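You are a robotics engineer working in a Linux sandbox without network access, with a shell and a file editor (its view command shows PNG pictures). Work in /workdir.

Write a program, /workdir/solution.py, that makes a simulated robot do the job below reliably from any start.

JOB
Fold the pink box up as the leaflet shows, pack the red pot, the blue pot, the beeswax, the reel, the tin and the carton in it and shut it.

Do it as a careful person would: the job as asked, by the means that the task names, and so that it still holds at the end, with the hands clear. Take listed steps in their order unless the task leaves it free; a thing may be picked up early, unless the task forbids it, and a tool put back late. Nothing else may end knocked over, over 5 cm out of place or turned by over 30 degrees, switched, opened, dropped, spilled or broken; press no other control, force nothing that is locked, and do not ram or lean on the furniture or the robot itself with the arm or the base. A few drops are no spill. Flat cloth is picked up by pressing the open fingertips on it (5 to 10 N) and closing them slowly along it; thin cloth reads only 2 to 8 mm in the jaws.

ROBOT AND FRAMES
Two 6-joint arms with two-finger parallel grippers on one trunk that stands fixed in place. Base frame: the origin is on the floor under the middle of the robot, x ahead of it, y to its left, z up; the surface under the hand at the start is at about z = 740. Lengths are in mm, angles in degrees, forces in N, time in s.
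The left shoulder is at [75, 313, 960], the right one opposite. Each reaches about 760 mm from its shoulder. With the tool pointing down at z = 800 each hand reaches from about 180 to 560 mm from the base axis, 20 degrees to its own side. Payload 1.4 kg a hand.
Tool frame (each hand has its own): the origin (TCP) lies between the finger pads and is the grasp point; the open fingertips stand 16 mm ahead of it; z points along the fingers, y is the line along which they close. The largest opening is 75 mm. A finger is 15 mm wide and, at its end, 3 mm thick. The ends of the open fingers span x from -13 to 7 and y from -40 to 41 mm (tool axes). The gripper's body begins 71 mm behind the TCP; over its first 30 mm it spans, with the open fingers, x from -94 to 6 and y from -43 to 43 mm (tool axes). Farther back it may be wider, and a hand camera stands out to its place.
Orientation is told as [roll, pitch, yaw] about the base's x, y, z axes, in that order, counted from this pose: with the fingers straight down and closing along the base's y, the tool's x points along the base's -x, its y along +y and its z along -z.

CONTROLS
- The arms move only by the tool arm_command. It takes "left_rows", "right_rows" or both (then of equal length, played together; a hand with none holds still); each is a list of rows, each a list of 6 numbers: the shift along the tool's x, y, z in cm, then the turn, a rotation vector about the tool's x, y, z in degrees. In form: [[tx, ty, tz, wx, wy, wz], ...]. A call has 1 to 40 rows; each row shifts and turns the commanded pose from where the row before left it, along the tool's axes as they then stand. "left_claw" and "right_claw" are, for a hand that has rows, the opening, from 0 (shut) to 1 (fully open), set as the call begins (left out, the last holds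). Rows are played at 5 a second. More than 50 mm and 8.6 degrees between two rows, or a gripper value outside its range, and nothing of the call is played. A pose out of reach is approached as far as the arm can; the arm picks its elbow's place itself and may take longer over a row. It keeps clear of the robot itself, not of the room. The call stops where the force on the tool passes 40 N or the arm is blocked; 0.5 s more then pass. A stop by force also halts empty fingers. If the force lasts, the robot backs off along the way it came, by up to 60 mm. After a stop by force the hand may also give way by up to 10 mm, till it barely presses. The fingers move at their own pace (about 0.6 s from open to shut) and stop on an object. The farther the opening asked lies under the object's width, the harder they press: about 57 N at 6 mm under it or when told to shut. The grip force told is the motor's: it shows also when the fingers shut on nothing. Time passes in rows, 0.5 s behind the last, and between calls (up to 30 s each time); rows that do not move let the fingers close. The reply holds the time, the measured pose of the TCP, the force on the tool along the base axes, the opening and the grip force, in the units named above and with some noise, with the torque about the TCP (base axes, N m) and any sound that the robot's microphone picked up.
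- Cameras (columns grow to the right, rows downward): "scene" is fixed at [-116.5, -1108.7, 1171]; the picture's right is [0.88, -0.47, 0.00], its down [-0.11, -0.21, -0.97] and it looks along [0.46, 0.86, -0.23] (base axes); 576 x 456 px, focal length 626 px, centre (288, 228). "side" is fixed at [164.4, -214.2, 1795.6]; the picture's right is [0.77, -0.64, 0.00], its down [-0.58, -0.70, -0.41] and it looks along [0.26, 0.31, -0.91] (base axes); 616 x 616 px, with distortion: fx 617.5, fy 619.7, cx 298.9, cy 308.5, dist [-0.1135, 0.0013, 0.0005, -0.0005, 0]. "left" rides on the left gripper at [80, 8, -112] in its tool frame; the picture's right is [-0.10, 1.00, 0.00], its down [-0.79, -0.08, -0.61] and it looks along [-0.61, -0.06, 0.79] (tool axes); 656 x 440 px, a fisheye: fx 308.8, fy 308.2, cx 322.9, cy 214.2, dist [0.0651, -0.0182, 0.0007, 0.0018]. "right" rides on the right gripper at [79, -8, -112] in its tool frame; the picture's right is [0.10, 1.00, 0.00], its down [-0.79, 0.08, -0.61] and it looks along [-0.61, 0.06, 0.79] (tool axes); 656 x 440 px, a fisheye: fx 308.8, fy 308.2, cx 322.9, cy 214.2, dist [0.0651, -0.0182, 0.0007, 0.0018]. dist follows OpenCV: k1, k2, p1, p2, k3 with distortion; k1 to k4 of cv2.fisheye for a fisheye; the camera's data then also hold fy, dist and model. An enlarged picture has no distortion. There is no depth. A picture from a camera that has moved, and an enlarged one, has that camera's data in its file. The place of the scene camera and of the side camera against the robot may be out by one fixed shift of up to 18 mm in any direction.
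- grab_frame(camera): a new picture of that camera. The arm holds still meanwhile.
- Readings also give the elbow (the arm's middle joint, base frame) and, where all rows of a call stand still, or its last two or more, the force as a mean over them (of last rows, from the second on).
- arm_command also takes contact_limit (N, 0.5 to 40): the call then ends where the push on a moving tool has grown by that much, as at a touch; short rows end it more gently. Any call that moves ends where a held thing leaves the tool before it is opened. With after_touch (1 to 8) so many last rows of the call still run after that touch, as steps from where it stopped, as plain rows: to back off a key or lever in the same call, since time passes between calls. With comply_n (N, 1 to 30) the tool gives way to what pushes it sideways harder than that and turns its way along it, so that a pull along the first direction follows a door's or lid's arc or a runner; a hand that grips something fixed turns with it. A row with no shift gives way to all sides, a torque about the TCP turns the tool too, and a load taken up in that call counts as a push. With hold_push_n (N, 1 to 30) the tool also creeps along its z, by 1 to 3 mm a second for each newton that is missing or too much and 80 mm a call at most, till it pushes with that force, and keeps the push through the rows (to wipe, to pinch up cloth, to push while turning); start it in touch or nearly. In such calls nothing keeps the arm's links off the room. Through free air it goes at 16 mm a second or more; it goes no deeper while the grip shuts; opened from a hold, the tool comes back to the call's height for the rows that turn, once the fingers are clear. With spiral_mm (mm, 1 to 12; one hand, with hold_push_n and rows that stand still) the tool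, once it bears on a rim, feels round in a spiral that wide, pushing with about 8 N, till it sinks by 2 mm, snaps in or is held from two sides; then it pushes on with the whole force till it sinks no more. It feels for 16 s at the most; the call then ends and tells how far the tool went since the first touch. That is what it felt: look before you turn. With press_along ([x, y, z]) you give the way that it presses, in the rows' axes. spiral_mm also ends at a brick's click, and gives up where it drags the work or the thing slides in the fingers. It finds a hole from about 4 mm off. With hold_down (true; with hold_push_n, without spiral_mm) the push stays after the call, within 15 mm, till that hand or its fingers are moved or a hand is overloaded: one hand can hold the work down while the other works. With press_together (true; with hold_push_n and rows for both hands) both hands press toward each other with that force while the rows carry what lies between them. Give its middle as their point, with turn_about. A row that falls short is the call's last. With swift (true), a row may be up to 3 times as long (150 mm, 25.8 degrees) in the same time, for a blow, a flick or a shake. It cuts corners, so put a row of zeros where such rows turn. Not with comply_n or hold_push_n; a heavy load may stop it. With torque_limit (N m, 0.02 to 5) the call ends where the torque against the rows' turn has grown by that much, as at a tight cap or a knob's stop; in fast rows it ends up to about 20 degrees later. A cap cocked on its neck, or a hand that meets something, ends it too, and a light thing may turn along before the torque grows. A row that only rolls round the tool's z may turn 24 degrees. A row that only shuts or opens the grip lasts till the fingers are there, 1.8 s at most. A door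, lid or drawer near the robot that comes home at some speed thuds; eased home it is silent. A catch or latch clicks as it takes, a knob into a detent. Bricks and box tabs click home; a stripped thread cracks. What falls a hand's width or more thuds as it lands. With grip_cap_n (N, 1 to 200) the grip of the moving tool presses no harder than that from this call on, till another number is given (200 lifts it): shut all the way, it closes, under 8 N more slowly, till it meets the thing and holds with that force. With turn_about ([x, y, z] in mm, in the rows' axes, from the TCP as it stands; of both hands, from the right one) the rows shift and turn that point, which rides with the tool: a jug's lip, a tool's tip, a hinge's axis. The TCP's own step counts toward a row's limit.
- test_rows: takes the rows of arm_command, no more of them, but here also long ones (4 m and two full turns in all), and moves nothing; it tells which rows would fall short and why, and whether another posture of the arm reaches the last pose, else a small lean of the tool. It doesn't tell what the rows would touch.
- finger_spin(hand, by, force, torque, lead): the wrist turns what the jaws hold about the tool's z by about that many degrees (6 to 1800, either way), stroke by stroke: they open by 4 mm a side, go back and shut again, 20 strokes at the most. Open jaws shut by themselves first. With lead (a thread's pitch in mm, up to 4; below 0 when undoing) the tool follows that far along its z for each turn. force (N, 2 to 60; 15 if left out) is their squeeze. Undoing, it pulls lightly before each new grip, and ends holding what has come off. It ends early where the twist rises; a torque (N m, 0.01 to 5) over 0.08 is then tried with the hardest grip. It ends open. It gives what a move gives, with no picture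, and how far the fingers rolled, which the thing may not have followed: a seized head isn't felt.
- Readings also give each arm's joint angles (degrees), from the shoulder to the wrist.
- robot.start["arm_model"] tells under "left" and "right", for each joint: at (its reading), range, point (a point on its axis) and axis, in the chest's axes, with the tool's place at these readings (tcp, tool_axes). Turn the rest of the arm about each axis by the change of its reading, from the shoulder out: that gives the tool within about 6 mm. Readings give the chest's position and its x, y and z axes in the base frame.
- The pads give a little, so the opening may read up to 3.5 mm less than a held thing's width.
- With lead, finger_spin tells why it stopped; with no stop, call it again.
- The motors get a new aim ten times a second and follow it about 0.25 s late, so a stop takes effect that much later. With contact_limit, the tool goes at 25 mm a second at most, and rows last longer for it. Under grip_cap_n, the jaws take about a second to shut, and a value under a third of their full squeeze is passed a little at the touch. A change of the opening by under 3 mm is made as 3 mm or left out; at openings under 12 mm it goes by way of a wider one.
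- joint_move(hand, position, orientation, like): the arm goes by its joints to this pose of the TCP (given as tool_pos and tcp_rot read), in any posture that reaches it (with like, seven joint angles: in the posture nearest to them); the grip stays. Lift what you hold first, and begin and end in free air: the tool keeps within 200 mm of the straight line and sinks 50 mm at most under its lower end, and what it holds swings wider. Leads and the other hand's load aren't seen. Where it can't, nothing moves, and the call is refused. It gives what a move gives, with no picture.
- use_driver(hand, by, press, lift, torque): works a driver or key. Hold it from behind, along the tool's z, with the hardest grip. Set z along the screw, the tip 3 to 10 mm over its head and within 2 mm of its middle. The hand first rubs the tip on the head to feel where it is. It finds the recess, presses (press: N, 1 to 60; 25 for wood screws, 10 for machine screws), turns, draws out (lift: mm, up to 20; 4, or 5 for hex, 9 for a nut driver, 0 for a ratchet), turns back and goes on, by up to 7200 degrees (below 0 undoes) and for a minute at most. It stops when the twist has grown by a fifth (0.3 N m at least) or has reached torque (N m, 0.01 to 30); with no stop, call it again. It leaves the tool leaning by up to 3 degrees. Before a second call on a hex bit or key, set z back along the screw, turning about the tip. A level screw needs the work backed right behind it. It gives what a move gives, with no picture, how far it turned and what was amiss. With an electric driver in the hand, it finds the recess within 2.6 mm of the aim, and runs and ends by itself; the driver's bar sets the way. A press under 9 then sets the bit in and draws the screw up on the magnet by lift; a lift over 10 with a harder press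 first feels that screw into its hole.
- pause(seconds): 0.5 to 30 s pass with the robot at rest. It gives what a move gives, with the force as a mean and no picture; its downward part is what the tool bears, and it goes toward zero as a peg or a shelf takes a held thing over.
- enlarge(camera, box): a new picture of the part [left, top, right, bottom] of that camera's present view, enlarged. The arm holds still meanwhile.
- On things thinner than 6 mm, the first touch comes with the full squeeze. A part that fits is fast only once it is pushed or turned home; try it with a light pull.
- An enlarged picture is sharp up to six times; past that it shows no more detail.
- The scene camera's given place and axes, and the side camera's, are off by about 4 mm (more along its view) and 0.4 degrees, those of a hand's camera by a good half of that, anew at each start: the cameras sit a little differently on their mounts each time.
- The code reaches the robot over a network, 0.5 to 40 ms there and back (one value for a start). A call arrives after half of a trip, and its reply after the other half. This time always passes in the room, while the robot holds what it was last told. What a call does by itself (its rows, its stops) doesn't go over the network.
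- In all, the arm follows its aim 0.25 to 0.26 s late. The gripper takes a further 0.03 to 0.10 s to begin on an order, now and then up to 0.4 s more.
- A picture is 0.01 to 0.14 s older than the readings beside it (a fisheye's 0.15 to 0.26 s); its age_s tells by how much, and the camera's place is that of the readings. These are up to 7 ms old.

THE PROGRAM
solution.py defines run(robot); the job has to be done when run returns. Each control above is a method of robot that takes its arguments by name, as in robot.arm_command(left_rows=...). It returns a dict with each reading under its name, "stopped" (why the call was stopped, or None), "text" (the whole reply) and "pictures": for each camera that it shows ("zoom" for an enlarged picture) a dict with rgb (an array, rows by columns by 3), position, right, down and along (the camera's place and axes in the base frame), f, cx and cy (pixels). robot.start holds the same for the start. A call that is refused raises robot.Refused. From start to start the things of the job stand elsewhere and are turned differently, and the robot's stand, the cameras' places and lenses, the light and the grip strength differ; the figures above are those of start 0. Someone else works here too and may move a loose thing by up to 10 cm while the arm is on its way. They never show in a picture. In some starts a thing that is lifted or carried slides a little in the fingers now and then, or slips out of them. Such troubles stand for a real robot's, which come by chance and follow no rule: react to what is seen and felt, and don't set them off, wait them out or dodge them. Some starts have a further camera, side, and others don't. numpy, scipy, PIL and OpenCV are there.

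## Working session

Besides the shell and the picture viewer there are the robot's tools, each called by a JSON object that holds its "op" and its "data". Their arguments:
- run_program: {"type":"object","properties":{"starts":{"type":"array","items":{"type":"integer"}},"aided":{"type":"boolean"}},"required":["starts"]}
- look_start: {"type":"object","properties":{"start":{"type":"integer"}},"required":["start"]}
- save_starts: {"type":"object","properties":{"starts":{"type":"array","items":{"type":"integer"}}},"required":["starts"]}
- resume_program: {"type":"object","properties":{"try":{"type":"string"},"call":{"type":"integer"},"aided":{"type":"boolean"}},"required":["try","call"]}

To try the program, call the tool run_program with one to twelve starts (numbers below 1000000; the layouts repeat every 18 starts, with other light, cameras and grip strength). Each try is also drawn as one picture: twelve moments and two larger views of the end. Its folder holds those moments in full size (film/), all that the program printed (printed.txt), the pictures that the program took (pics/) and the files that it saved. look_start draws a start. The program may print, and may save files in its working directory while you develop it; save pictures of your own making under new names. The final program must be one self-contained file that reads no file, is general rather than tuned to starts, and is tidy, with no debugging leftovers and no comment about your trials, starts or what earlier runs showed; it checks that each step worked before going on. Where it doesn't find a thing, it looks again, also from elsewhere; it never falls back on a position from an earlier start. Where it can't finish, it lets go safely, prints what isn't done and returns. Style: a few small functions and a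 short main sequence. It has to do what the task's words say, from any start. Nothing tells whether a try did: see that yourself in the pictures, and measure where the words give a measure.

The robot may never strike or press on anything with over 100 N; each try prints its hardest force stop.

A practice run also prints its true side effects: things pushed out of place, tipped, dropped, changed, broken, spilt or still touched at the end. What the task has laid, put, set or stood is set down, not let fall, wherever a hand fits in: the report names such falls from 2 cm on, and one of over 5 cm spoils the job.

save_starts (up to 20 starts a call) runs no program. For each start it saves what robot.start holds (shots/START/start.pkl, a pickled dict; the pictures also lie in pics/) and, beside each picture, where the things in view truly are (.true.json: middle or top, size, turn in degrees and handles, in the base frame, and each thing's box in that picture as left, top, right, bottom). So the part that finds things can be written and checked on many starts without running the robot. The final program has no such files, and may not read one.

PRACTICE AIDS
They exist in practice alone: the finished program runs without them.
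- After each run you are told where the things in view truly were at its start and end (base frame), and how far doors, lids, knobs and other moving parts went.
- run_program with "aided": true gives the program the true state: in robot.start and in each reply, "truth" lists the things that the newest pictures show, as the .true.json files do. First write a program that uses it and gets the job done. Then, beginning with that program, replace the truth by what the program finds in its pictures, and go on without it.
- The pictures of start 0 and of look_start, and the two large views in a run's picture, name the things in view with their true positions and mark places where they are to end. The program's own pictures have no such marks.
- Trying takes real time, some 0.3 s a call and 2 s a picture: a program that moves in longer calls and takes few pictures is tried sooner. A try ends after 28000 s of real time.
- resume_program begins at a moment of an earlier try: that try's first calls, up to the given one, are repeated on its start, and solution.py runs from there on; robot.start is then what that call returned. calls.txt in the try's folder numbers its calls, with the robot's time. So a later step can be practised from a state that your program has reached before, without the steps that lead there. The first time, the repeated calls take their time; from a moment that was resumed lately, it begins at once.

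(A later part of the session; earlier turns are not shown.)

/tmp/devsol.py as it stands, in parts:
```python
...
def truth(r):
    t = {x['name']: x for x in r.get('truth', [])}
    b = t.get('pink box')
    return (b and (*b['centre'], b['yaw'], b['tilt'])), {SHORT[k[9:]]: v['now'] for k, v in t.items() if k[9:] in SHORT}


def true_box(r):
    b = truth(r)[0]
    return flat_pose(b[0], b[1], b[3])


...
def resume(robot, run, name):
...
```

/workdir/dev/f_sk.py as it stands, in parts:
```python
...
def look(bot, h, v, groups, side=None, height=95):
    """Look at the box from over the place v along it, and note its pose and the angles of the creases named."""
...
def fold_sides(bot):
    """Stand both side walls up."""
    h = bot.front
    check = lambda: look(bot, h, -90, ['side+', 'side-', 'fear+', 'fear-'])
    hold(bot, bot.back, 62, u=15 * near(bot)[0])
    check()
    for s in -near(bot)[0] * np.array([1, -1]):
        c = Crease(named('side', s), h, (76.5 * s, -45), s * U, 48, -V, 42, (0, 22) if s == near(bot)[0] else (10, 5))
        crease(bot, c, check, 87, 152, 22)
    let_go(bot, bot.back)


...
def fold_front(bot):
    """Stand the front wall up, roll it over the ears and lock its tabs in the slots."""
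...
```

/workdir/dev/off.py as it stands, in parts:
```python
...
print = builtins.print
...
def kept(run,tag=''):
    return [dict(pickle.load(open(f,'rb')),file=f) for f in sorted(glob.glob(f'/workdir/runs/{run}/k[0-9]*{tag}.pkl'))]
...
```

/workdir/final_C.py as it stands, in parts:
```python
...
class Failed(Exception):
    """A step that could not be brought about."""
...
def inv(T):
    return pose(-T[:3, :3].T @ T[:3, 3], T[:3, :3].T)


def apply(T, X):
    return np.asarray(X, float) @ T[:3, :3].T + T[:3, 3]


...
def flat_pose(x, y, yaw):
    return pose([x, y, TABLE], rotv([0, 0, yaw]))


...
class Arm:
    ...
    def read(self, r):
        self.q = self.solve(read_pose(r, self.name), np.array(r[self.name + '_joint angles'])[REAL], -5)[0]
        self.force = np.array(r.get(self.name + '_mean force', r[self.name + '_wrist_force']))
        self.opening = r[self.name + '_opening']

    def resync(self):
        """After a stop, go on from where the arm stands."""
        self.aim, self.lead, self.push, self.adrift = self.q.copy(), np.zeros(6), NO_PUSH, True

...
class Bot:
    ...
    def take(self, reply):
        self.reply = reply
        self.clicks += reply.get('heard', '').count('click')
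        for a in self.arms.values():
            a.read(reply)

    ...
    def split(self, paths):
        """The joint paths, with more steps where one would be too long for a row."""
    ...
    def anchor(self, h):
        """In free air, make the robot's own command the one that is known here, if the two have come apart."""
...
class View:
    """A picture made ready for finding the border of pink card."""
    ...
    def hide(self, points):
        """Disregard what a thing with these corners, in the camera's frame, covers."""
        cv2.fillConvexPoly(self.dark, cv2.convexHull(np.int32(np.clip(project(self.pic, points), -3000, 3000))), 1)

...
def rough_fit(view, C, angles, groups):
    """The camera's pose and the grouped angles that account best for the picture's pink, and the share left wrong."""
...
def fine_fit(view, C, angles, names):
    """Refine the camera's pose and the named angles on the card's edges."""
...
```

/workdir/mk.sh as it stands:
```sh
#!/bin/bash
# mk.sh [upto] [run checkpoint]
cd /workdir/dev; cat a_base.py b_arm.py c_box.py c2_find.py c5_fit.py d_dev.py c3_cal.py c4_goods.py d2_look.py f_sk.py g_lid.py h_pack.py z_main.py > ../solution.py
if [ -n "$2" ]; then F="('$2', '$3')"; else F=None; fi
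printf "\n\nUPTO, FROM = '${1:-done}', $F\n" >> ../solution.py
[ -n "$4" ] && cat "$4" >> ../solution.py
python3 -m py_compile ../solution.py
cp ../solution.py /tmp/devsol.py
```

View /workdir/pics/m1.png

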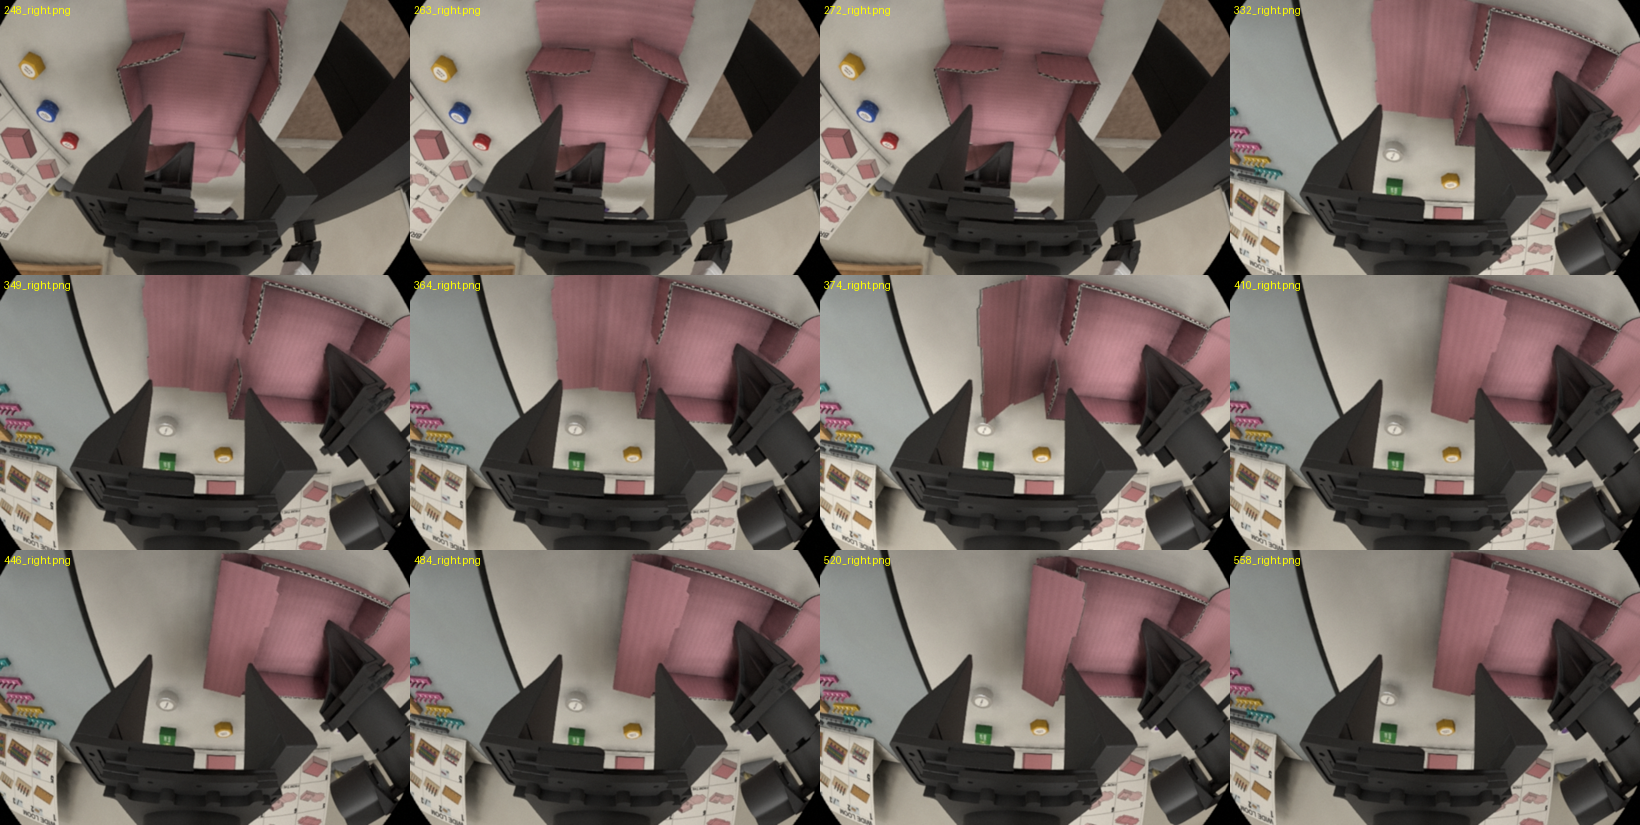

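```bash
cd /workdir; ./mk.sh && cat dev/d_dev.py dev/z_main.py; cat sm.py
```

```text
import pickle, sys
np.set_printoptions(suppress=True, precision=2, linewidth=170)
LOG = open('log.txt', 'w', buffering=1)
SHORT = {'left side': 'side-', 'right side': 'side+', 'left front ear': 'fear-', 'right front ear': 'fear+', 'left back ear': 'bear-', 'right back ear': 'bear+',
         'left lid wing': 'wing-', 'right lid wing': 'wing+', 'front wall': 'front', 'wall top': 'top', 'inner wall': 'inner', 'back wall': 'back', 'lid': 'lid', 'lid flap': 'flap'}


def print(*a):
    LOG.write(' '.join(str(x) for x in a) + '\n')


def truth(r):
    t = {x['name']: x for x in r.get('truth', [])}
    b = t.get('pink box')
    return (b and (*b['centre'], b['yaw'], b['tilt'])), {SHORT[k[9:]]: v['now'] for k, v in t.items() if k[9:] in SHORT}


def true_box(r):
    b = truth(r)[0]
    return flat_pose(b[0], b[1], b[3])


def tip_pose(p, yaw, lean=(0, 0), at=(0, 0, TIP)):
    """lean: where the fingers point, as degrees toward +x and +y."""
    R = rotv([lean[1], -lean[0], 0]) @ rpy(0, 0, yaw)
    return pose(np.asarray(p, float) - R @ at, R)


def rnd(x):
    return '(' + ','.join(f'{v:.0f}' for v in x) + ')'


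def report(bot, tag, B, hands=HANDS):
    s = f'{tag}'
    for h in hands:
        a = bot.arms[h]
        n, g = apply(inv(B) @ a.now, [0, 0, TIP]), apply(inv(B) @ a.goal, [0, 0, TIP])
        s += f' {h[0]} {rnd(n)} d{rnd(n - g)} e{rnd(B[:3, :3].T @ vec(a.now[:3, :3] @ a.goal[:3, :3].T) * 10)} F{rnd(-B[:3, :3].T @ a.force)} o{a.opening:.1f} g{bot.reply[h + "_grip_force"]:.0f}'
    b, ang = truth(bot.reply)
    old, bot.told = getattr(bot, 'told', {}), {**getattr(bot, 'told', {}), **ang}
    print(s, '|', b and [round(b[i]) for i in (0, 1, 2, 3)], ' '.join(f'{k}={v:.1f}' for k, v in sorted(ang.items()) if abs(v - old.get(k, 0)) > 1.5 or k in getattr(bot, 'watch', ())), *heard(bot))


def heard(bot):
    return [l for l in bot.reply["text"].splitlines() if "hear" in l or "click" in l]


def full(bot):
    a = truth(snap(bot, bot.box, 'scene', 45, (-65, -60, 35)))[1]
    a.update(truth(snap(bot, bot.box, 'side', 45, (65, -60, 35)))[1])
    print('      ', ' '.join(f'{k}={v:.1f}' for k, v in sorted(a.items()) if abs(v) > .5))


def snap(bot, B, cam='side', w=170, at=(0, 0, 20)):
    p = bot.robot.start['pictures'].get(cam) or bot.cams[cam]
    c = apply(inv(cam_pose(p)) @ B, at)
    q, r = project(p, c), w / c[2] * p['f']
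    H, W = p['rgb'].shape[:2]
    return bot.robot.enlarge(camera=cam, box=[int(max(0, q[0] - r)), int(max(0, q[1] - r)), int(min(W, q[0] + r)), int(min(H, q[1] + r))])


def keep(bot, tag, h, pic, **more):
    arm = bot.arms[h]
    keep.n = getattr(keep, 'n', 0) + 1
    pickle.dump(dict(tag=tag, h=h, pic=pic, q=arm.q, C=arm.now @ arm.mount, opening=arm.opening, box=bot.box, angles=dict(getattr(bot, 'angles', {})),
                     truth=bot.last.get('truth') if hasattr(bot, 'last') else None, **more), open(f'k{keep.n:03d}_{tag}.pkl', 'wb'))


class Counted:
    def __init__(self, robot, n=0, start=None):
        self.seen = {}
        self.r, self.n, self.start, self.Refused = robot, n, start or robot.start, robot.Refused

    def __getattr__(self, k):
        def call(**kw):
            self.n += 1
            r = getattr(self.r, k)(**kw)
            self.seen.update(truth(r)[1])
            return r
        return call


def checkpoint(bot, name):
    state = {k: v for k, v in bot.__dict__.items() if k not in ('robot', 'arms', 'fit', 'goods', 'last')}
    pickle.dump((bot.robot.n, bot.robot.start, {h: a.__dict__ for h, a in bot.arms.items()}, state, [g.__dict__ for g in bot.goods]), open(f'ck_{name}.pkl', 'wb'))
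    print('CHECKPOINT', name, bot.robot.n, f"t={bot.reply['time_s']:.0f}")


def resume(robot, run, name):
    import glob
    n, start, arms, state, things = pickle.load(open(sorted(glob.glob(f'/workdir/runs/{run}*/ck_{name}.pkl'), key=len)[0], 'rb'))
    bot = Bot(Counted(robot, n, start))
    bot.__dict__.update(state)
    bot.goods = goods()
    for g, t in zip(bot.goods, things):
        g.spot, g.yaw = t['spot'], t['yaw']
    for h in HANDS:
        bot.arms[h].__dict__.update({k: v for k, v in arms[h].items() if k != 'lo'})
    return bot


# The job

def find_box(bot, shots=()):
    """Calibrate both arms on the flat blank and note where it lies."""
    for stances in (SIGHTS, SURVEYS[:2] + SIGHTS, SIGHTS):
        shots = list(shots)
        for stance in stances:
            shift = 0 if bot.box is None else np.clip(0.6 * apply(bot.box, [0, 70, 0])[1] - 15, -130, 130)
            stand(bot, stance, shift, left_claw=0, right_claw=0)
            shots += sight(bot)
        if min(sum(shot[0] == h for shot in shots) for h in HANDS) > 2:
            worst = calibrate(bot, bot.shots[:1] + [shots])
            print('calibrated', len(shots), round(worst, 1), bot.box[:2, 3], round(bearing(bot.box[:, 0]), 1), truth(bot.last)[0])
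            if worst < 5:
                if truth(bot.last)[0]: bot.delta = bot.box @ inv(true_box(bot.last))
                bot.shots.append(shots)
                return
        shots = []
    raise Failed('the box is not to be seen')


def find_all(bot):
    """Find the blank, the things and the free table, and choose where to fold."""
    find_box(bot, sight(bot, bot.reply['pictures']) if bot.reply is bot.robot.start else [])
    maps = [bare_table(bot, *view) for view in survey(bot, bot.goods)]
    bot.spots, bot.room = maps[0][0], np.max([room for _, room in maps], 0)
    way = np.sign(bot.box[0, 0])
    bot.back, bot.front = HANDS[::int(way)]
    bot.home = flat_pose(385, -40 * way, 90 - 90 * way)


def lay_out(bot):
    """Make room, and slide the blank to where both hands can work on it."""
    for _ in range(7):
        clear_table(bot)
        far, askew = gap(bot.box, bot.home)
        if far < 14 and askew < 4:
            return
        drag(bot, bot.home)
        find_box(bot)
    raise Failed('the box does not slide into reach')


def withdraw(bot):
    """Set down what is being carried, let go and take both hands away."""
    bot.held = None
    for h, arm in bot.arms.items():
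        try:
            if h == bot.carrier:
                move(bot, h, pose((TABLE + 6 - apply(arm.now, TIP * UP)[2]) * UP) @ arm.now, step=10, hold=1)
            move(bot, h, arm.now, arm.opening + 12, hold=3, grip_cap_n=200)
            move(bot, h, pose(max(0, TABLE + 130 - arm.now[2, 3]) * UP) @ arm.now @ pose(-30 * UP), step=15)
            park(bot, h)
        except (Failed, bot.robot.Refused):
            print(f'The {h} hand is not parked.')


STEPS = [('found', find_all), ('cleared', clear_table), ('laid', lay_out), ('sides', fold_sides), ('fears', lambda bot: fold_ears(bot, bot.front, 'fear')), ('bears', lambda bot: fold_ears(bot, bot.back, 'bear')),
         ('tray', fold_front), ('gathered', gather), ('open', raise_back), ('edges', fold_lid_edges),
         ('packed', lambda bot: [pack(bot, g) for g in bot.goods]), ('done', shut_lid)]


def run(robot):
    names = [n for n, _ in STEPS]
    if FROM:
        bot = resume(robot, *FROM)
    else:
        bot = Bot(Counted(robot))
    todo, setbacks = STEPS[names.index({'raised': 'bears', 'flap': 'open'}.get(FROM[1], FROM[1])) + 1 if FROM else 0:names.index(UPTO) + 1], 0
    while todo:
        try:
            todo[0][1](bot)
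            checkpoint(bot, todo.pop(0)[0])
        except (Failed, robot.Refused) as e:
            print('FAILED', e)
            withdraw(bot)
            setbacks += 1
            if setbacks > 2 or len(todo) == 1:
                return
import sys,re,glob
# sm.py run : one line per start
for d in sorted(glob.glob(f'/workdir/runs/{sys.argv[1]}_*'),key=lambda d:int(d.split('start')[1])):
    L=open(d+'/log.txt').read().splitlines(); out=[]; n=0; st=0
    for l in L:
        if l.startswith('   look') or l.startswith('calibrated'): n+=1
        if 'stop:' in l and 'left the tool' not in l: st+=1
        if l.startswith('CHECKPOINT'):
            w=l.split()
            if w[1] not in ('raised','wings','cleared'): out.append(f'{w[1]}:{w[2]}/{n}'+('!'*st)); n=st=0
        if 'juts' in l: out.append('j%.1f'%float(l.split()[-1]))
        if l.startswith('FAILED'): out.append(l)
    last=[l for l in L if l.startswith('   look')][-1:]
    print(d.split('/')[-1],' '.join(out),'|',last[0][8:] if last else '')
```

{"op": "run_program", "data": {"starts": [145,146], "aided": true}}

```text
start 145: the program ran to its end; ended at 1354 s after 718 calls; force stops 0; side effects: none; picture: runs/123_start145/film.png
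truly, at the start (base frame, mm): pink box middle [385.0, -34.0, 741.0], turned -15.0 degrees; red pot middle [639.0, 81.0, 751.0], turned -147.0 degrees; pink box inside top [386.0, -32.0, 743.0], turned -15.0 degrees; blue pot middle [632.0, -15.0, 751.0], turned 95.0 degrees; beeswax middle [605.0, -109.0, 749.0], turned 114.0 degrees; reel middle [597.0, 172.0, 750.0], turned -11.0 degrees; tin middle [530.0, -170.0, 749.0], turned 162.0 degrees; carton middle [640.0, -225.0, 750.0], turned 173.0 degrees; pink box left back ear middle [316.0, 94.0, 741.0], turned to 0.0 degrees (shut 90.0, open 0.0); pink box left lid wing middle [352.0, 192.0, 741.0], turned to 0.0 degrees (shut 90.0, open 0.0); pink box back wall middle [413.0, 68.0, 741.0], turned to -0.0 degrees (shut 90.0, open 0.0); pink box left side middle [288.0, -8.0, 741.0], turned to -0.0 degrees (shut 90.0, open 0.0); pink box left front ear middle [260.0, -111.0, 741.0], turned to -0.0 degrees (shut 90.0, open 0.0); pink box wall top middle [351.0, -162.0, 741.0], turned to -0.0 degrees (shut 90.0, open 0.0); pink box inner wall middle [344.0, -188.0, 741.0], turned to 0.0 degrees (shut 90.0, open 0.0); pink box front wall middle [358.0, -136.0, 741.0], turned to -0.0 degrees (shut 90.0, open 0.0)
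truly, at the end (base frame, mm): pink box middle [383.0, -37.0, 741.0], turned -3.0 degrees; red pot middle [418.0, 14.0, 754.0], turned -146.0 degrees; pink box inside top [383.0, -35.0, 743.0], turned -3.0 degrees; blue pot middle [357.0, 13.0, 754.0], turned 154.0 degrees; beeswax middle [351.0, -24.0, 752.0], turned -178.0 degrees; reel middle [410.0, -29.0, 753.0], turned -52.0 degrees; tin middle [417.0, -79.0, 752.0], turned -125.0 degrees; carton middle [356.0, -63.0, 753.0], turned 176.0 degrees; pink box lid middle [383.0, -30.0, 786.0], turned to 94.8 degrees (shut 90.0, open 0.0); pink box left lid wing middle [312.0, -29.0, 768.0], turned to 93.1 degrees (shut 90.0, open 0.0); pink box left side middle [306.0, -34.0, 766.0], turned to 89.6 degrees (shut 90.0, open 0.0); pink box wall top middle [379.0, -116.0, 790.0], turned to 87.3 degrees (shut 90.0, open 0.0); pink box left back ear middle [337.0, 43.0, 766.0], turned to 89.9 degrees (shut 90.0, open 0.0); pink box left front ear middle [332.0, -113.0, 766.0], turned to 89.6 degrees (shut 90.0, open 0.0); pink box inner wall middle [379.0, -112.0, 766.0], turned to 91.8 degrees (shut 90.0, open 0.0); pink box back wall middle [387.0, 45.0, 766.0], turned to 87.6 degrees (shut 90.0, open 0.0)
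truly, parts that move: pink box left back ear turns from 90 (shut) to 0 (open) degrees: 0 at the start, -75.1 to 172.1 on the way, 89.9 at the end; pink box left lid wing turns from 90 (shut) to 0 (open) degrees: 0 at the start, 0 to 172 on the way, 93.1 at the end; pink box back wall turns from 90 (shut) to 0 (open) degrees: -0 at the start, -0.5 to 90.6 on the way, 87.6 at the end; pink box left side turns from 90 (shut) to 0 (open) degrees: -0 at the start, -0 to 160.5 on the way, 89.6 at the end; pink box left front ear turns from 90 (shut) to 0 (open) degrees: -0 at the start, -75.1 to 172.1 on the way, 89.6 at the end; pink box wall top turns from 90 (shut) to 0 (open) degrees: -0 at the start, -1.5 to 97.2 on the way, 87.3 at the end; pink box inner wall turns from 90 (shut) to 0 (open) degrees: 0 at the start, 0 to 109.8 on the way, 91.8 at the end; pink box front wall turns from 90 (shut) to 0 (open) degrees: -0 at the start, -0.2 to 90.6 on the way, 89.4 at the end

start 146: the program ran to its end; ended at 838 s after 475 calls; force stops 0; side effects: none; picture: runs/123_start146/film.png
truly, at the start (base frame, mm): pink box middle [446.0, -51.0, 741.0], turned -13.0 degrees; red pot middle [702.0, 137.0, 751.0], turned 158.0 degrees; pink box inside top [446.0, -49.0, 743.0], turned -13.0 degrees; blue pot middle [625.0, -87.0, 751.0], turned 131.0 degrees; beeswax middle [581.0, -231.0, 749.0], turned 137.0 degrees; reel middle [727.0, -65.0, 750.0], turned 64.0 degrees; tin middle [650.0, -266.0, 749.0], turned -176.0 degrees; carton middle [575.0, -318.0, 750.0], turned 4.0 degrees; pink box left back ear middle [372.0, 74.0, 741.0], turned to 0.0 degrees (shut 90.0, open 0.0); pink box inner wall middle [409.0, -207.0, 741.0], turned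 to 0.0 degrees (shut 90.0, open 0.0); pink box left side middle [348.0, -28.0, 741.0], turned to -0.0 degrees (shut 90.0, open 0.0); pink box left lid wing middle [405.0, 174.0, 741.0], turned to 0.0 degrees (shut 90.0, open 0.0); pink box wall top middle [416.0, -181.0, 741.0], turned to -0.0 degrees (shut 90.0, open 0.0); pink box back wall middle [470.0, 52.0, 741.0], turned to -0.0 degrees (shut 90.0, open 0.0); pink box front wall middle [422.0, -154.0, 741.0], turned to -0.0 degrees (shut 90.0, open 0.0); pink box lid middle [493.0, 150.0, 741.0], turned to 0.0 degrees (shut 90.0, open 0.0)
truly, at the end (base frame, mm): pink box middle [376.0, -43.0, 741.0], turned -1.0 degrees; red pot middle [702.0, 137.0, 751.0], turned 158.0 degrees; pink box inside top [376.0, -41.0, 743.0], turned -1.0 degrees; blue pot middle [625.0, -87.0, 751.0], turned 131.0 degrees; beeswax middle [581.0, -231.0, 749.0], turned 137.0 degrees; reel middle [727.0, -65.0, 750.0], turned 64.0 degrees; tin middle [650.0, -266.0, 749.0], turned -176.0 degrees; carton middle [575.0, -318.0, 750.0], turned 4.0 degrees; pink box lid flap middle [381.0, 259.0, 742.0], turned to 0.1 degrees (shut 90.0, open 0.0); pink box inner wall middle [374.0, -203.0, 742.0], turned to -0.0 degrees (shut 90.0, open 0.0); pink box left lid wing middle [289.0, 168.0, 742.0], turned to 0.1 degrees (shut 90.0, open 0.0); pink box left front ear middle [280.0, -143.0, 765.0], turned to -38.4 degrees (shut 90.0, open 0.0); pink box wall top middle [374.0, -176.0, 742.0], turned to -0.1 degrees (shut 90.0, open 0.0); pink box lid middle [379.0, 163.0, 742.0], turned to -0.3 degrees (shut 90.0, open 0.0); purple t-shirt middle [497.0, 569.0, 765.0], its own corners (two of the hem, then the upper outer ends) [[430.0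, 567.0, 742.0], [496.0, 544.0, 767.0], [474.0, 649.0, 741.0], [476.0, 491.0, 741.0]], the middle of its top edge [567.0, 641.0, 741.0], 20% lying open; pink box front wall middle [375.0, -149.0, 742.0], turned to 0.0 degrees (shut 90.0, open 0.0)
truly, parts that move: pink box left back ear turns from 90 (shut) to 0 (open) degrees: 0 at the start, -77.7 to 0.5 on the way, -38.6 at the end; pink box inner wall turns from 90 (shut) to 0 (open) degrees: 0 at the start, 0 to 0 on the way, -0 at the end; pink box left side turns from 90 (shut) to 0 (open) degrees: -0 at the start, -0 to 161 on the way, 89.6 at the end; pink box left lid wing turns from 90 (shut) to 0 (open) degrees: 0 at the start, 0 to 0.2 on the way, 0.1 at the end; pink box wall top turns from 90 (shut) to 0 (open) degrees: -0 at the start, -0.1 to -0 on the way, -0.1 at the end; pink box back wall turns from 90 (shut) to 0 (open) degrees: -0 at the start, -0 to 0.5 on the way, 0.2 at the end; pink box front wall turns from 90 (shut) to 0 (open) degrees: -0 at the start, -0 to 0.2 on the way, 0 at the end; pink box lid turns from 90 (shut) to 0 (open) degrees: 0 at the start, -0.4 to 0 on the way, -0.3 at the end
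```

```bash
cd /workdir; cat dev/d2_look.py; grep "   look\|calibr\|FAILED" runs/123_start146/log.txt | head -16 | cut -c1-200; echo; awk '/CHECKPOINT bears/,/CHECKPOINT tray/' runs/123_start145/log.txt | cut -c1-170
```

```text
def true_spot(bot, good):
    for t in bot.last.get('truth', []):
        if t['name'] == good.name and hasattr(bot, 'delta'):
            return apply(bot.delta, t['centre']).round(1), t['yaw'], t.get('tilt')


def told(bot, names, wrong):
    b, a = truth(bot.last)[0], dict(bot.robot.seen)
    if 'top' in a and 'inner' in a:
        a['roll'] = a['top'] + a['inner']
    print('   look', keep.n, f"t={bot.reply['time_s']:.0f} wrong={wrong:.3f}", rnd([*bot.box[:2, 3], bearing(bot.box[:, 0])]), b and rnd(b), ' '.join(f'{n}={bot.angles[n]:.1f}/{a.get(n, np.nan):.0f}' for n in names))
calibrated 12 1.7 [447.84 -47.94] -13.0 (446.0, -51.0, 741.0, -13.0, 0)
calibrated 10 1.9 [380.51 -36.4 ] 0.3 (379.0, -39.0, 742.0, 0.0, 0)
   look 31 t=126 wrong=0.014 (382,-38,0) (379,-39,741,0,0) side+=-0.2/0 side-=0.2/0 fear+=0.1/0 fear-=-0.2/0
   look 32 t=151 wrong=0.014 (382,-38,0) (379,-39,741,0,0) side+=11.1/11 side-=0.3/0 fear+=0.2/0 fear-=-0.0/0
   look 33 t=175 wrong=0.013 (382,-38,0) (379,-39,741,0,0) side+=27.8/26 side-=0.4/0 fear+=-1.0/0 fear-=-0.1/0
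   look 34 t=196 wrong=0.017 (381,-39,-1) (377,-40,741,-1,0) side+=83.4/83 side-=0.6/0 fear+=-14.2/-14 fear-=0.1/0
   look 35 t=214 wrong=0.015 (381,-40,-1) (377,-40,741,-1,0) side+=87.6/87 side-=0.5/0 fear+=-18.2/-18 fear-=0.0/0
   look 36 t=246 wrong=0.014 (380,-38,-0) (377,-41,741,-1,0) side+=87.5/87 side-=14.5/14 fear+=-18.1/-18 fear-=-0.3/0
   look 37 t=268 wrong=0.041 (382,-40,-0) (378,-41,741,0,0) side+=87.3/87 side-=-8.1/90 fear+=-18.3/-18 fear-=33.2/-40
   look 38 t=290 wrong=0.033 (382,-40,-0) (378,-41,741,0,0) side+=87.3/87 side-=-11.5/90 fear+=-18.1/-18 fear-=32.0/-40
   look 39 t=312 wrong=0.032 (382,-40,-0) (378,-41,741,0,0) side+=87.4/87 side-=-12.4/90 fear+=-18.2/-18 fear-=31.7/-39
   look 40 t=334 wrong=0.031 (381,-40,-0) (378,-41,741,0,0) side+=87.4/87 side-=-11.9/90 fear+=-18.3/-18 fear-=31.8/-39
   look 41 t=356 wrong=0.032 (382,-40,-0) (378,-41,741,0,0) side+=87.3/87 side-=-10.4/90 fear+=-18.2/-18 fear-=31.9/-39
   look 42 t=378 wrong=0.030 (382,-40,-0) (378,-41,741,0,0) side+=87.3/87 side-=-9.2/90 fear+=-18.1/-18 fear-=32.0/-39
   look 43 t=399 wrong=0.035 (382,-40,-0) (378,-41,741,0,0) side+=87.3/87 side-=-9.8/90 fear+=-18.2/-18 fear-=32.4/-39
FAILED the side- does not stay folded

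CHECKPOINT bears 290 t=552
hold l (-22,36,2) d(-6,2,-1) e(2,9,-0) F(-1,-1,-24) o0.0 g34 | [374, -37, 741, -4] bear+=91.6 bear-=92.1 side+=85.7 side-=86.9
   look 48 t=564 wrong=0.018 (376,-40,-4) (374,-37,741,-4,0) front=-0.0/0 roll=1.5/1
landed r (-2,-158,2) d(-2,-1,2) e(-5,2,-0) F(-2,-2,-10) o70.8 g0 | [374, -37, 741, -4] 
closed r (-3,-158,1) d(-3,-7,1) e(-11,5,1) F(0,2,-11) o59.2 g2 | [374, -37, 741, -4] 
pry r (-3,-157,0) d(-3,-6,-1) e(-12,9,-1) F(1,2,-19) o53.1 g11 | [374, -37, 741, -4] 
rolled 10 r (-3,-155,7) d(-3,-7,-0) e(-13,8,-3) F(1,2,-20) o52.2 g14 | [374, -37, 741, -4] inner=7.7 top=8.0
rolled 19 r (-3,-152,12) d(-3,-6,0) e(-12,6,-3) F(-0,2,-20) o51.0 g8 | [374, -37, 741, -4] inner=13.1 top=13.4
rolled 29 r (-3,-153,15) d(-3,-9,-1) e(-27,7,-3) F(0,2,-16) o42.3 g7 | [374, -37, 741, -4] inner=31.4 top=5.0
   look 49 t=587 wrong=0.016 (375,-40,-4) (374,-37,741,-4,0) front=-0.3/0 roll=6.8/8
edge r (1,-157,30) d(1,-9,0) e(-18,2,-12) F(-1,8,-7) o74.8 g0 | [374, -37, 741, -4] inner=9.0 top=-1.3
front r (-4,-141,52) d(-4,1,-2) e(-2,5,1) F(-1,2,2) o75.1 g0 | [374, -37, 741, -4] front=9.2 inner=16.8 top=4.8
front r (-0,-122,59) d(-0,-5,-5) e(-11,1,-5) F(-2,4,2) o75.1 g0 | [374, -37, 741, -4] front=18.3 inner=19.0 top=6.4
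front r (1,-97,62) d(1,-10,-2) e(-19,-0,-12) F(1,7,-0) o75.1 g1 | [374, -37, 741, -4] front=38.9 inner=12.8 top=2.9
front r (2,-63,76) d(2,2,9) e(4,-3,-7) F(2,3,-2) o74.8 g0 | [374, -37, 741, -4] front=81.8
front rest r (-1,-179,85) d(-1,1,-2) e(-1,1,1) F(1,-0,0) o74.8 g0 | [374, -37, 741, -4] front=38.2
   look 50 t=607 wrong=0.015 (376,-41,-4) (374,-37,741,-4,0) front=36.8/38 roll=16.2/14
CHECKPOINT raised 319 t=607
up r (-0,-78,52) d(-0,-0,-1) e(4,1,-5) F(-0,1,-7) o55.1 g1 | [374, -37, 741, -4] front=90.6 inner=31.4 top=20.3
roll 90 w=55 r (-0,-68,36) d(-0,-1,-5) e(1,1,-4) F(-0,-0,-4) o55.1 g1 | [374, -37, 741, -4] top=52.0
roll 105 w=49 r (0,-70,31) d(0,-4,-4) e(-3,-2,-3) F(-0,-0,-4) o49.6 g1 | [374, -37, 741, -4] front=88.4 top=71.3
roll 120 w=42 r (0,-73,25) d(0,-6,-5) e(-12,-3,-5) F(1,0,-3) o42.6 g1 | [374, -37, 741, -4] fear+=90.7 side-=89.7 top=94.7
roll 135 w=35 r (-0,-69,20) d(-0,-2,-5) e(0,1,-3) F(2,0,-4) o34.8 g1 | [374, -37, 741, -4] inner=40.3 top=97.2
roll 150 w=27 r (-1,-71,14) d(-1,-1,-6) e(-2,2,-4) F(0,-0,-2) o27.0 g1 | [374, -37, 741, -4] inner=57.0
low r (-1,-72,14) d(-1,1,-2) e(4,6,-4) F(3,3,-2) o23.2 g10 | [374, -37, 741, -4] inner=62.8
squeeze r (-1,-79,19) d(-1,-2,-11) e(-5,2,0) F(-2,-1,7) o8.4 g50 | [374, -37, 742, -4] inner=109.8 top=70.4
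eased r (-1,-80,19) d(-1,-2,-11) e(-5,2,-1) F(-2,-1,7) o9.3 g6 | [374, -37, 742, -4] 
stroke r (-0,-80,2) d(-0,-2,-10) e(-5,-4,0) F(1,0,-16) o9.3 g6 | [374, -37, 741, -4] inner=97.4 top=83.1 heard: click, click
open r (0,-76,10) d(0,-2,-4) e(-5,1,-3) F(2,2,-0) o30.2 g0 | [374, -37, 741, -4] 
seated r (-4,-76,48) d(-4,-1,-0) e(-5,6,0) F(1,-0,-28) o60.3 g0 | [374, -38, 741, -4] inner=88.8 top=90.3
   look 51 t=654 wrong=0.027 (377,-42,-5) (374,-38,741,-4,0) front=88.5/89 roll=177.8/179
CHECKPOINT tray 344 t=666
```

```bash
cd /workdir; cat dev/c5_fit.py; sed -n 1,75p dev/c_box.py
```

```text
# The angles that each crease can have.
SPANS = {'side': (-2, 110), 'fear': (-70, 130), 'bear': (-70, 130), 'wing': (-2, 125), 'flap': (-2, 110),
         'front': (-2, 100), 'roll': (-2, 185), 'back': (-2, 95), 'lid': (-10, 100)}


def rings(spacing=14):
    """The panels' outlines in short steps: each one's ends, outward normal, whether it is a crease, and panel."""
    out = []
    for i, (_, _, _, corners, creased) in enumerate(PANELS.values()):
        P = np.c_[corners, np.zeros(len(corners))]
        sign = np.sign(cv2.contourArea(np.float32(corners), True))
        for j, (a, b) in enumerate(zip(P, np.roll(P, -1, 0))):
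            steps = np.linspace(a, b, 2 + int(np.linalg.norm(b - a) / spacing))
            out += [(p, q, sign * np.cross(unit(b - a), UP), j in creased, i) for p, q in zip(steps, steps[1:])]
    return map(np.array, zip(*out))


RING_A, RING_B, RING_N, RING_CREASE, RING_PANEL = rings()
MIDDLES = np.array([RING_A[RING_PANEL == i].mean(0) for i in range(len(NAMES))])


def render(pic, C, angles):
    """Where the camera at C, in the box's frame, would see pink; the card's cut edges aren't pink."""
    T, image = stack(angles), np.zeros(pic['rgb'].shape[:2], np.uint8)
    middles = place(T, MIDDLES, np.arange(len(T)))
    eyes = np.einsum('nji,nj->ni', T[:, :3, :3], C[:3, 3] - T[:, :3, 3])
    corners = np.stack([place(inv(C) @ T, P, RING_PANEL) for P in (RING_A, RING_A + CARD * UP, RING_B + CARD * UP, RING_B)], 1)
    quads = np.int32(8 * np.clip(project(pic, corners) - 0.5, -3000, 3000))
    facing = ((eyes[RING_PANEL] - RING_A) * RING_N).sum(1) > 0
    for i in np.lexsort((-np.linalg.norm(middles - C[:3, 3], axis=1), middles[:, 2] > 6)):
        mine = RING_PANEL == i
        cv2.fillPoly(image, [quads[mine, int(eyes[i, 2] > CARD / 2)]], 1, shift=3)
        for value in (1, 0):
            cv2.fillPoly(image, list(quads[mine & facing & (RING_CREASE == value)]), value, shift=3)
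    return image


def rough_fit(view, C, angles, groups):
    """The camera's pose and the grouped angles that account best for the picture's pink, and the share left wrong."""
    signs = np.float32(pink(view.pic['rgb'].astype(np.float32)) * 2 - 1)
    evidence = cv2.GaussianBlur(signs * (1 - view.dark), (0, 0), 1.2)
    score = lambda state: float(np.vdot(evidence, render(view.pic, *state)))
    slide = lambda state, x: (pose([x[0], x[1], 0], rotv([0, 0, x[2]])) @ state[0], state[1])
    state = C, dict(angles)
    for steps in ((8, 4), (16, 4, 2, 1), (2, 1)):
        for group in groups:
            state = scan(score, state, group, steps[-1] == 4)
        for step in steps:
            for _ in range(12):
                best = max([state] + [slide(state, s * x) for x in np.diag([step, step, step / 2]) for s in (1, -1)], key=score)
                if best is state:
                    break
                state = best
    drawn = evidence[render(view.pic, *state) > 0]
    return (*state, (np.sum(drawn < -0.5) + 500) / (np.sum(drawn > 0.5) + 500))


def scan(score, state, group, wide):
    """The best angles for one or two creases that hang together."""
    spans = [SPANS[n.strip('+-')] for n in group]
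    bent = lambda values: (state[0], {**state[1], **dict(zip(group, values))})
    if wide and len(group) > 1:
        state = max([state, *map(bent, product(*(np.arange(*span, step) for span, step in zip(spans, (5, 12)))))], key=score)
    for name, span in zip(group, spans):
        state = max([state] + [(state[0], {**state[1], name: a}) for a in np.arange(*span, 3.0)], key=score)
    return state


def fine_fit(view, C, angles, names):
    """Refine the camera's pose and the named angles on the card's edges."""
    def state(x):
        bent = {**angles, **{n: angles[n] + a for n, a in zip(names, x[7:])}}
        return pose(x[:3], rotv([0, 0, x[5]])) @ C @ nudge([0, 0, 0, *x[3:5], x[6]]), bent

    x, doubt = np.zeros(7 + len(names)), np.array([3, 3, 0.4, 0.08, 0.08, 2, 0.08] + [4] * len(names))
    for reach in (8, 5, 3, 3):
        m = view.match(*state(x), reach)
        misfit = lambda x: np.r_[view.misfit(state(x)[0], stack(state(x)[1]), m), x / doubt * 0.5]
        x = least_squares(misfit, x, loss='cauchy', f_scale=max(0.7, reach / 5), max_nfev=8).x
    return state(x)


# The box's shape, and how it is found in a picture

CARD = 3.0  # its thickness


def mirrored(half):
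    return half + [(-u, v) for u, v in half[::-1]]


def blank():
    """The blank's panels: parent, a point on the crease, its axis, the outline and the outline's creased sides.

    'fear' and 'bear' are the side walls' front and back ears; + and - tell on which side of U a panel lies.
    """
    panels = {
        'base': (None, (0, 0), (1, 0), mirrored([(76.5, 81.5), (76.5, -81.5)]), {0, 1, 2, 3}),
        'front': ('base', (0, -81.5), (-1, 0), mirrored([(78, -81.5), (78, -129.5)]), {1, 3}),
        'top': ('front', (0, -129.5), (-1, 0), mirrored([(73.4, -129.5), (73.4, -135.5)]), {1, 3}),
        'inner': ('top', (0, -135.5), (-1, 0), mirrored([(73.2, -135.5), (71, -182.7), (57.5, -182.7), (57.5, -185.7), (26, -185.7), (26, -182.7)]), {11}),
        'back': ('base', (0, 81.5), (1, 0), mirrored([(76.5, 129.5), (76.5, 81.5)]), {1, 3}),
        'lid': ('back', (0, 129.5), (1, 0), mirrored([(72.2, 283), (72.2, 129.5)]), {0, 1, 2, 3}),
        'flap': ('lid', (0, 283), (1, 0), mirrored([(55.7, 322.6), (67.5, 283)]), {1}),
    }
    for s, n in ((1, '+'), (-1, '-')):
        for name, parent, point, axis, outline, creased in (
                ('side', 'base', (76.5, 0), (0, -s), [(76.5, 78.7), (124.3, 78.7), (124.3, -78.5), (76.5, -78.5)], {0, 2, 3}),
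                ('fear', 'side' + n, (0, -78.5), (-1, 0), [(79.7, -78.5), (122.7, -78.5), (122.7, -118.7), (112.8, -138), (79.7, -138)], {0}),
                ('bear', 'side' + n, (0, 78.7), (1, 0), [(79.7, 78.7), (122.7, 78.7), (122.7, 113.6), (112.6, 134), (79.7, 134)], {0}),
                ('wing', 'lid', (72.2, 0), (0, -s), [(72.2, 276), (112.2, 261), (112.2, 180.4), (106.4, 168), (98, 155), (89.6, 144), (83, 139), (72.2, 136.7)], {7})):
            panels[name + n] = (parent, (s * point[0], point[1]), axis, [(s * u, v) for u, v in outline], creased)
    return panels


PANELS = blank()
NAMES = list(PANELS)
TRAY = np.array(list(product((-90, 90), (-60, 100), (0, 120))), float)  # the room it takes while it is tipped
SLOTS = [[(s * 23.8, -72.9), (s * 60.3, -72.9), (s * 60.3, -77.5), (s * 23.8, -77.5)] for s in (1, -1)]


def panel_poses(angles):
    """Where each panel is; 'roll' is shared by the two creases round the front wall's top."""
    out, angles = {'base': np.eye(4)}, dict(angles, top=angles.get('roll', 0) / 2, inner=angles.get('roll', 0) / 2)
    for n, (parent, point, axis, _, _) in PANELS.items():
        if parent:
            out[n] = out[parent] @ about(np.array([*point, CARD / 2]), np.array([*axis, 0]) * angles.get(n, 0.0))
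    return out


def cut_edges(spacing=4.0):
    """Points on the cut edges of the flat blank, with outward normals and their panel's number."""
    out = []
    shapes = [(i, p[3], p[4], 1) for i, p in enumerate(PANELS.values())] + [(0, s, (), -1) for s in SLOTS]
    for i, outline, creased, sign in shapes:
        P = np.array(outline, float)
        sign *= np.sign(cv2.contourArea(P.astype(np.float32), True))
        for j, (a, b) in enumerate(zip(P, np.roll(P, -1, 0))):
            length = np.linalg.norm(b - a)
            if j not in creased and length > 4:
                t, k = (b - a) / length, max(1, int((length - 2) / spacing))
                out += [[*(a + t * (1 + (m + 0.5) / k * (length - 2))), sign * t[1], -sign * t[0], i] for m in range(k)]
    out = np.array(out)
    zero = np.zeros((len(out), 1))
    return np.hstack([out[:, :2], zero]), np.hstack([out[:, 2:4], zero]), out[:, 4].astype(int)


EDGE_P, EDGE_N, EDGE_PANEL = cut_edges()


def inside(outline, P):
    A = np.array(outline, float)
    B = np.roll(A, -1, 0)
    x, y = P[:, :1], P[:, 1:2]
    cross = ((A[:, 1] > y) != (B[:, 1] > y)) & (x < A[:, 0] + (y - A[:, 1]) * (B[:, 0] - A[:, 0]) / (B[:, 1] - A[:, 1] + 1e-9))
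```

```bash
cd /workdir; cat dev/off.py; nproc; python3 - <<'E'
import glob
L=[l.split() for l in open('runs/122_start145/calls.txt')]
t=[float(l[1]) for l in L]
g=[l[0] for l in L if l[3]=='grab_frame']
fs=sorted([f.split('/')[-1][:-4] for f in glob.glob('runs/122_start145/pics/*.png') if '000_' not in f],key=lambda f:int(f.split('_')[0]))
print([(a,b) for a,b in zip(fs,g) if 320<int(a.split('_')[0])<460])
print(' '.join(f"{L[i][0]}:{L[i][3][0]}{t[i]-t[i-1]:.1f}" for i in range(290,410)))
E
```

```text
import pickle, json, sys, glob, builtins, os
os.chdir('/tmp')
exec(open('/tmp/devsol.py').read())
print = builtins.print
def start(n): return pickle.load(open(f'/workdir/shots/{n}/start.pkl','rb'))
def things(n):
    out={}
    for f in glob.glob(f'/workdir/shots/{n}/pics/*.true.json'):
        d=json.load(open(f))
        for t in (d if isinstance(d,list) else d.get('things',d)): out.setdefault(t['name'],t)
    return out
def kept(run,tag=''):
    return [dict(pickle.load(open(f,'rb')),file=f) for f in sorted(glob.glob(f'/workdir/runs/{run}/k[0-9]*{tag}.pkl'))]
def offbot(s):
    class R: start=s
    return Bot(R)
def hand_points(w=0):
    P=[]
    for s in (1,-1):
        for x,t,z in ((5.5,1.7,16),(-5.5,1.7,16),(6,5,0),(-15,5,0),(6,6.5,-10),(-26,6.5,-10),(6,15,-34),(-48,15,-34),(6,24,-52),(-94,10,-55)):
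            P.append((x,s*(w/2+t),z))
        P+=[(x,s*43,z) for x in (8,-94,-45) for z in (-71,-88)]
    P+=[(-44+29*np.cos(a),29*np.sin(a),z) for a in np.arange(8)*np.pi/4 for z in (-110,-150,-195)]
    P+=[(88+a,b,-118+c) for a in (-16,16) for b in (-22,22) for c in (-16,16)]
    return np.array(P,float)
def body(arm,q,w=0):
    """points with radii"""
    T,p,x=arm.chain(q)
    H=apply(T,hand_points(w))
    S=[(p[2]+t*(p[3]-p[2]),32) for t in np.linspace(0,1,7)]+[(p[4],35),(p[3],38)]
    return np.vstack([np.c_[H,np.zeros(len(H))],[[*a,r] for a,r in S]])
def plate_gap(S):
    d=np.c_[S[:,0]-170, np.abs(S[:,1])-425, np.maximum(S[:,2]-885,0*S[:,2]-1e3)]
    out=np.linalg.norm(np.maximum(d,0),axis=1)+np.minimum(d.max(1),0)
    return (out-S[:,3]).min()
def load(run,name):
    n, start, arms, state, things = pickle.load(open(f'/workdir/runs/{run}/ck_{name}.pkl', 'rb'))
    bot = offbot(start); bot.__dict__.update(state); bot.goods=goods(); bot.last={}
    for g,t in zip(bot.goods,things): g.spot,g.yaw=t['spot'],t['yaw']
    for h in HANDS: bot.arms[h].__dict__.update({k:v for k,v in arms[h].items() if k!='lo'})
    return bot
2
[('322_left', '280'), ('332_right', '289'), ('349_right', '305'), ('364_right', '319'), ('374_right', '329'), ('410_right', '363'), ('446_right', '397')]
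291:a3.8 292:a0.9 293:a2.0 294:a1.4 295:a1.7 296:a1.4 297:a1.4 298:a2.3 299:a3.4 300:a1.7 301:a2.2 302:a1.3 303:j0.8 304:p1.0 305:g0.1 306:a2.1 307:a3.8 308:a1.0 309:a1.9 310:a1.4 311:a1.8 312:a2.0 313:a2.1 314:a1.8 315:a1.0 316:a2.1 317:a1.4 318:p1.0 319:g0.1 320:a3.6 321:a3.6 322:a1.4 323:a1.3 324:a1.4 325:a1.2 326:a2.8 327:a2.8 328:p1.0 329:g0.0 330:a3.9 331:a1.4 332:a3.8 333:a1.2 334:a1.3 335:a1.4 336:a1.4 337:a2.1 338:a1.8 339:a1.0 340:a1.6 341:a1.3 342:a3.4 343:a2.8 344:a1.3 345:a1.7 346:a1.4 347:a3.8 348:a3.5 349:a1.3 350:a1.7 351:a1.4 352:a3.0 353:a2.6 354:a1.5 355:a1.6 356:a1.3 357:a4.7 358:a4.2 359:a1.1 360:a1.6 361:a1.3 362:p1.1 363:g0.0 364:a4.3 365:a1.6 366:a1.8 367:a1.3 368:a1.9 369:a1.6 370:a1.4 371:a0.9 372:a3.0 373:a1.4 374:a3.4 375:a4.0 376:a3.4 377:a1.3 378:a1.5 379:a1.4 380:a3.8 381:a3.4 382:a1.3 383:a1.6 384:a1.3 385:a3.0 386:a2.6 387:a1.3 388:a1.9 389:a1.4 390:a4.6 391:a4.3 392:a1.1 393:a1.6 394:a1.4 395:j0.7 396:p1.1 397:g0.0 398:a4.3 399:a1.6 400:a1.8 401:a2.0 402:a3.4 403:a1.5 404:a1.6 405:a1.4 406:a1.4 407:a6.7 408:a1.4 409:a3.3 410:a2.8
```

```bash
cd /workdir; python3 - <<'E'
import re
p='dev/f_sk.py'; s=open(p).read()
s=s.replace("look(bot, h, -90, ['side+', 'side-', 'fear+', 'fear-'])","look(bot, h, -90, ['side+ fear+', 'side- fear-'])")
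open(p,'w').write(s)
E
cat > xp/re145.py <<'E'


def run(robot):
    global hold
    bot = resume(robot, '123_start145', 'raised')
    bot.take(robot.start)
    bot.watch = ('front', 'top', 'inner', 'fear+', 'fear-')
    bot.box = bot.delta @ true_box(robot.start) if truth(robot.start)[0] else flat_pose(392, -35, 2)
    print(truth(robot.start))
    f, b = bot.arms[bot.front], bot.arms[bot.back]
    f.resync()
    bot.anchor(bot.front)
    b.aim, b.lead, b.push = b.q.copy(), np.zeros(6), bot.held[1]
    bot.angles.update(front=0.0, roll=10.0)
    hold = lambda *a, **k: None
    n, plain = [0], look
    def counted(*a, **k):
        n[0] += 1
        if n[0] > 5:
            raise Failed('enough')
        return plain(*a, **k)
    globals()['look'] = counted
    try:
        fold_front(bot)
    except Failed as e:
        print('FAILED', e)
E
./mk.sh done 123_start145 raised /workdir/xp/re145.py
cat > xp/evside.py <<'E'
exec(open('/workdir/dev/off.py').read())
import time
runs=sys.argv[1:]
for run in runs:
  for d in sorted(glob.glob(f'/workdir/runs/{run}')):
    out=[]
    for k in kept(d.split('/')[-1],'look'):
        if k['names'][:1]!=['side+'] or 'fear+' not in k['names'] or k['angles']['side+']>80 and k['angles']['side-']>80 or len(out)>7: continue
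        tr=truth({'truth':k['truth']})[1]
        res=[]
        for groups in ([['side+'],['side-'],['fear+'],['fear-']],[['side+','fear+'],['side-','fear-']]):
            t=time.time()
            view=View(k['pic'])
            for hull in k['hulls']: view.hide(apply(inv(k['C']),hull))
            C,a,wrong=rough_fit(view,inv(k['box'])@k['C'],k['angles'],groups)
            C,a=fine_fit(view,C,a,k['names'])
            res.append(max(abs(a[n]-tr[n]) for n in k['names'] if n in tr))
        out.append('%.0f/%.0f'%tuple(res))
    print(d.split('/')[-1],' '.join(out),'%.1fs'%(time.time()-t),flush=True)
E
python3 xp/evside.py 123_start146 '114_*' 2>&1 | tail -20
```

```text
123_start146 0/0 0/0 2/2 0/0 0/0 0/0 98/0 101/0 1.7s
114_start115 0/0 0/0 0/0 0/0 0/0 0/0 1/1 1/1 1.8s
114_start116 0/0 0/0 1/1 0/0 0/0 0/0 0/0 1.7s
114_start117 0/0 0/0 0/1 0/0 0/0 0/0 0/0 0/0 1.9s
114_start118 0/0 0/0 0/0 0/0 0/0 0/0 0/0 0/0 1.8s
114_start119 0/0 0/0 2/1 0/1 1/1 0/0 0/0 1/1 1.9s
114_start120 0/0 0/0 0/0 0/0 0/0 0/0 2.0s
114_start121 1/1 0/0 0/0 0/0 0/0 0/0 0/0 1.8s
114_start122 0/0 0/0 0/0 0/0 1/1 0/0 1.8s
114_start123 0/0 0/0 0/0 0/0 0/0 0/0 0/0 0/0 1.9s
114_start124 1/1 0/0 1/1 0/0 0/0 0/0 0/0 0/0 2.1s
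114_start125 0/0 0/0 0/0 0/0 0/0 0/0 0/0 1.9s
114_start126 1/1 0/0 0/0 0/0 0/0 0/0 2.2s
```

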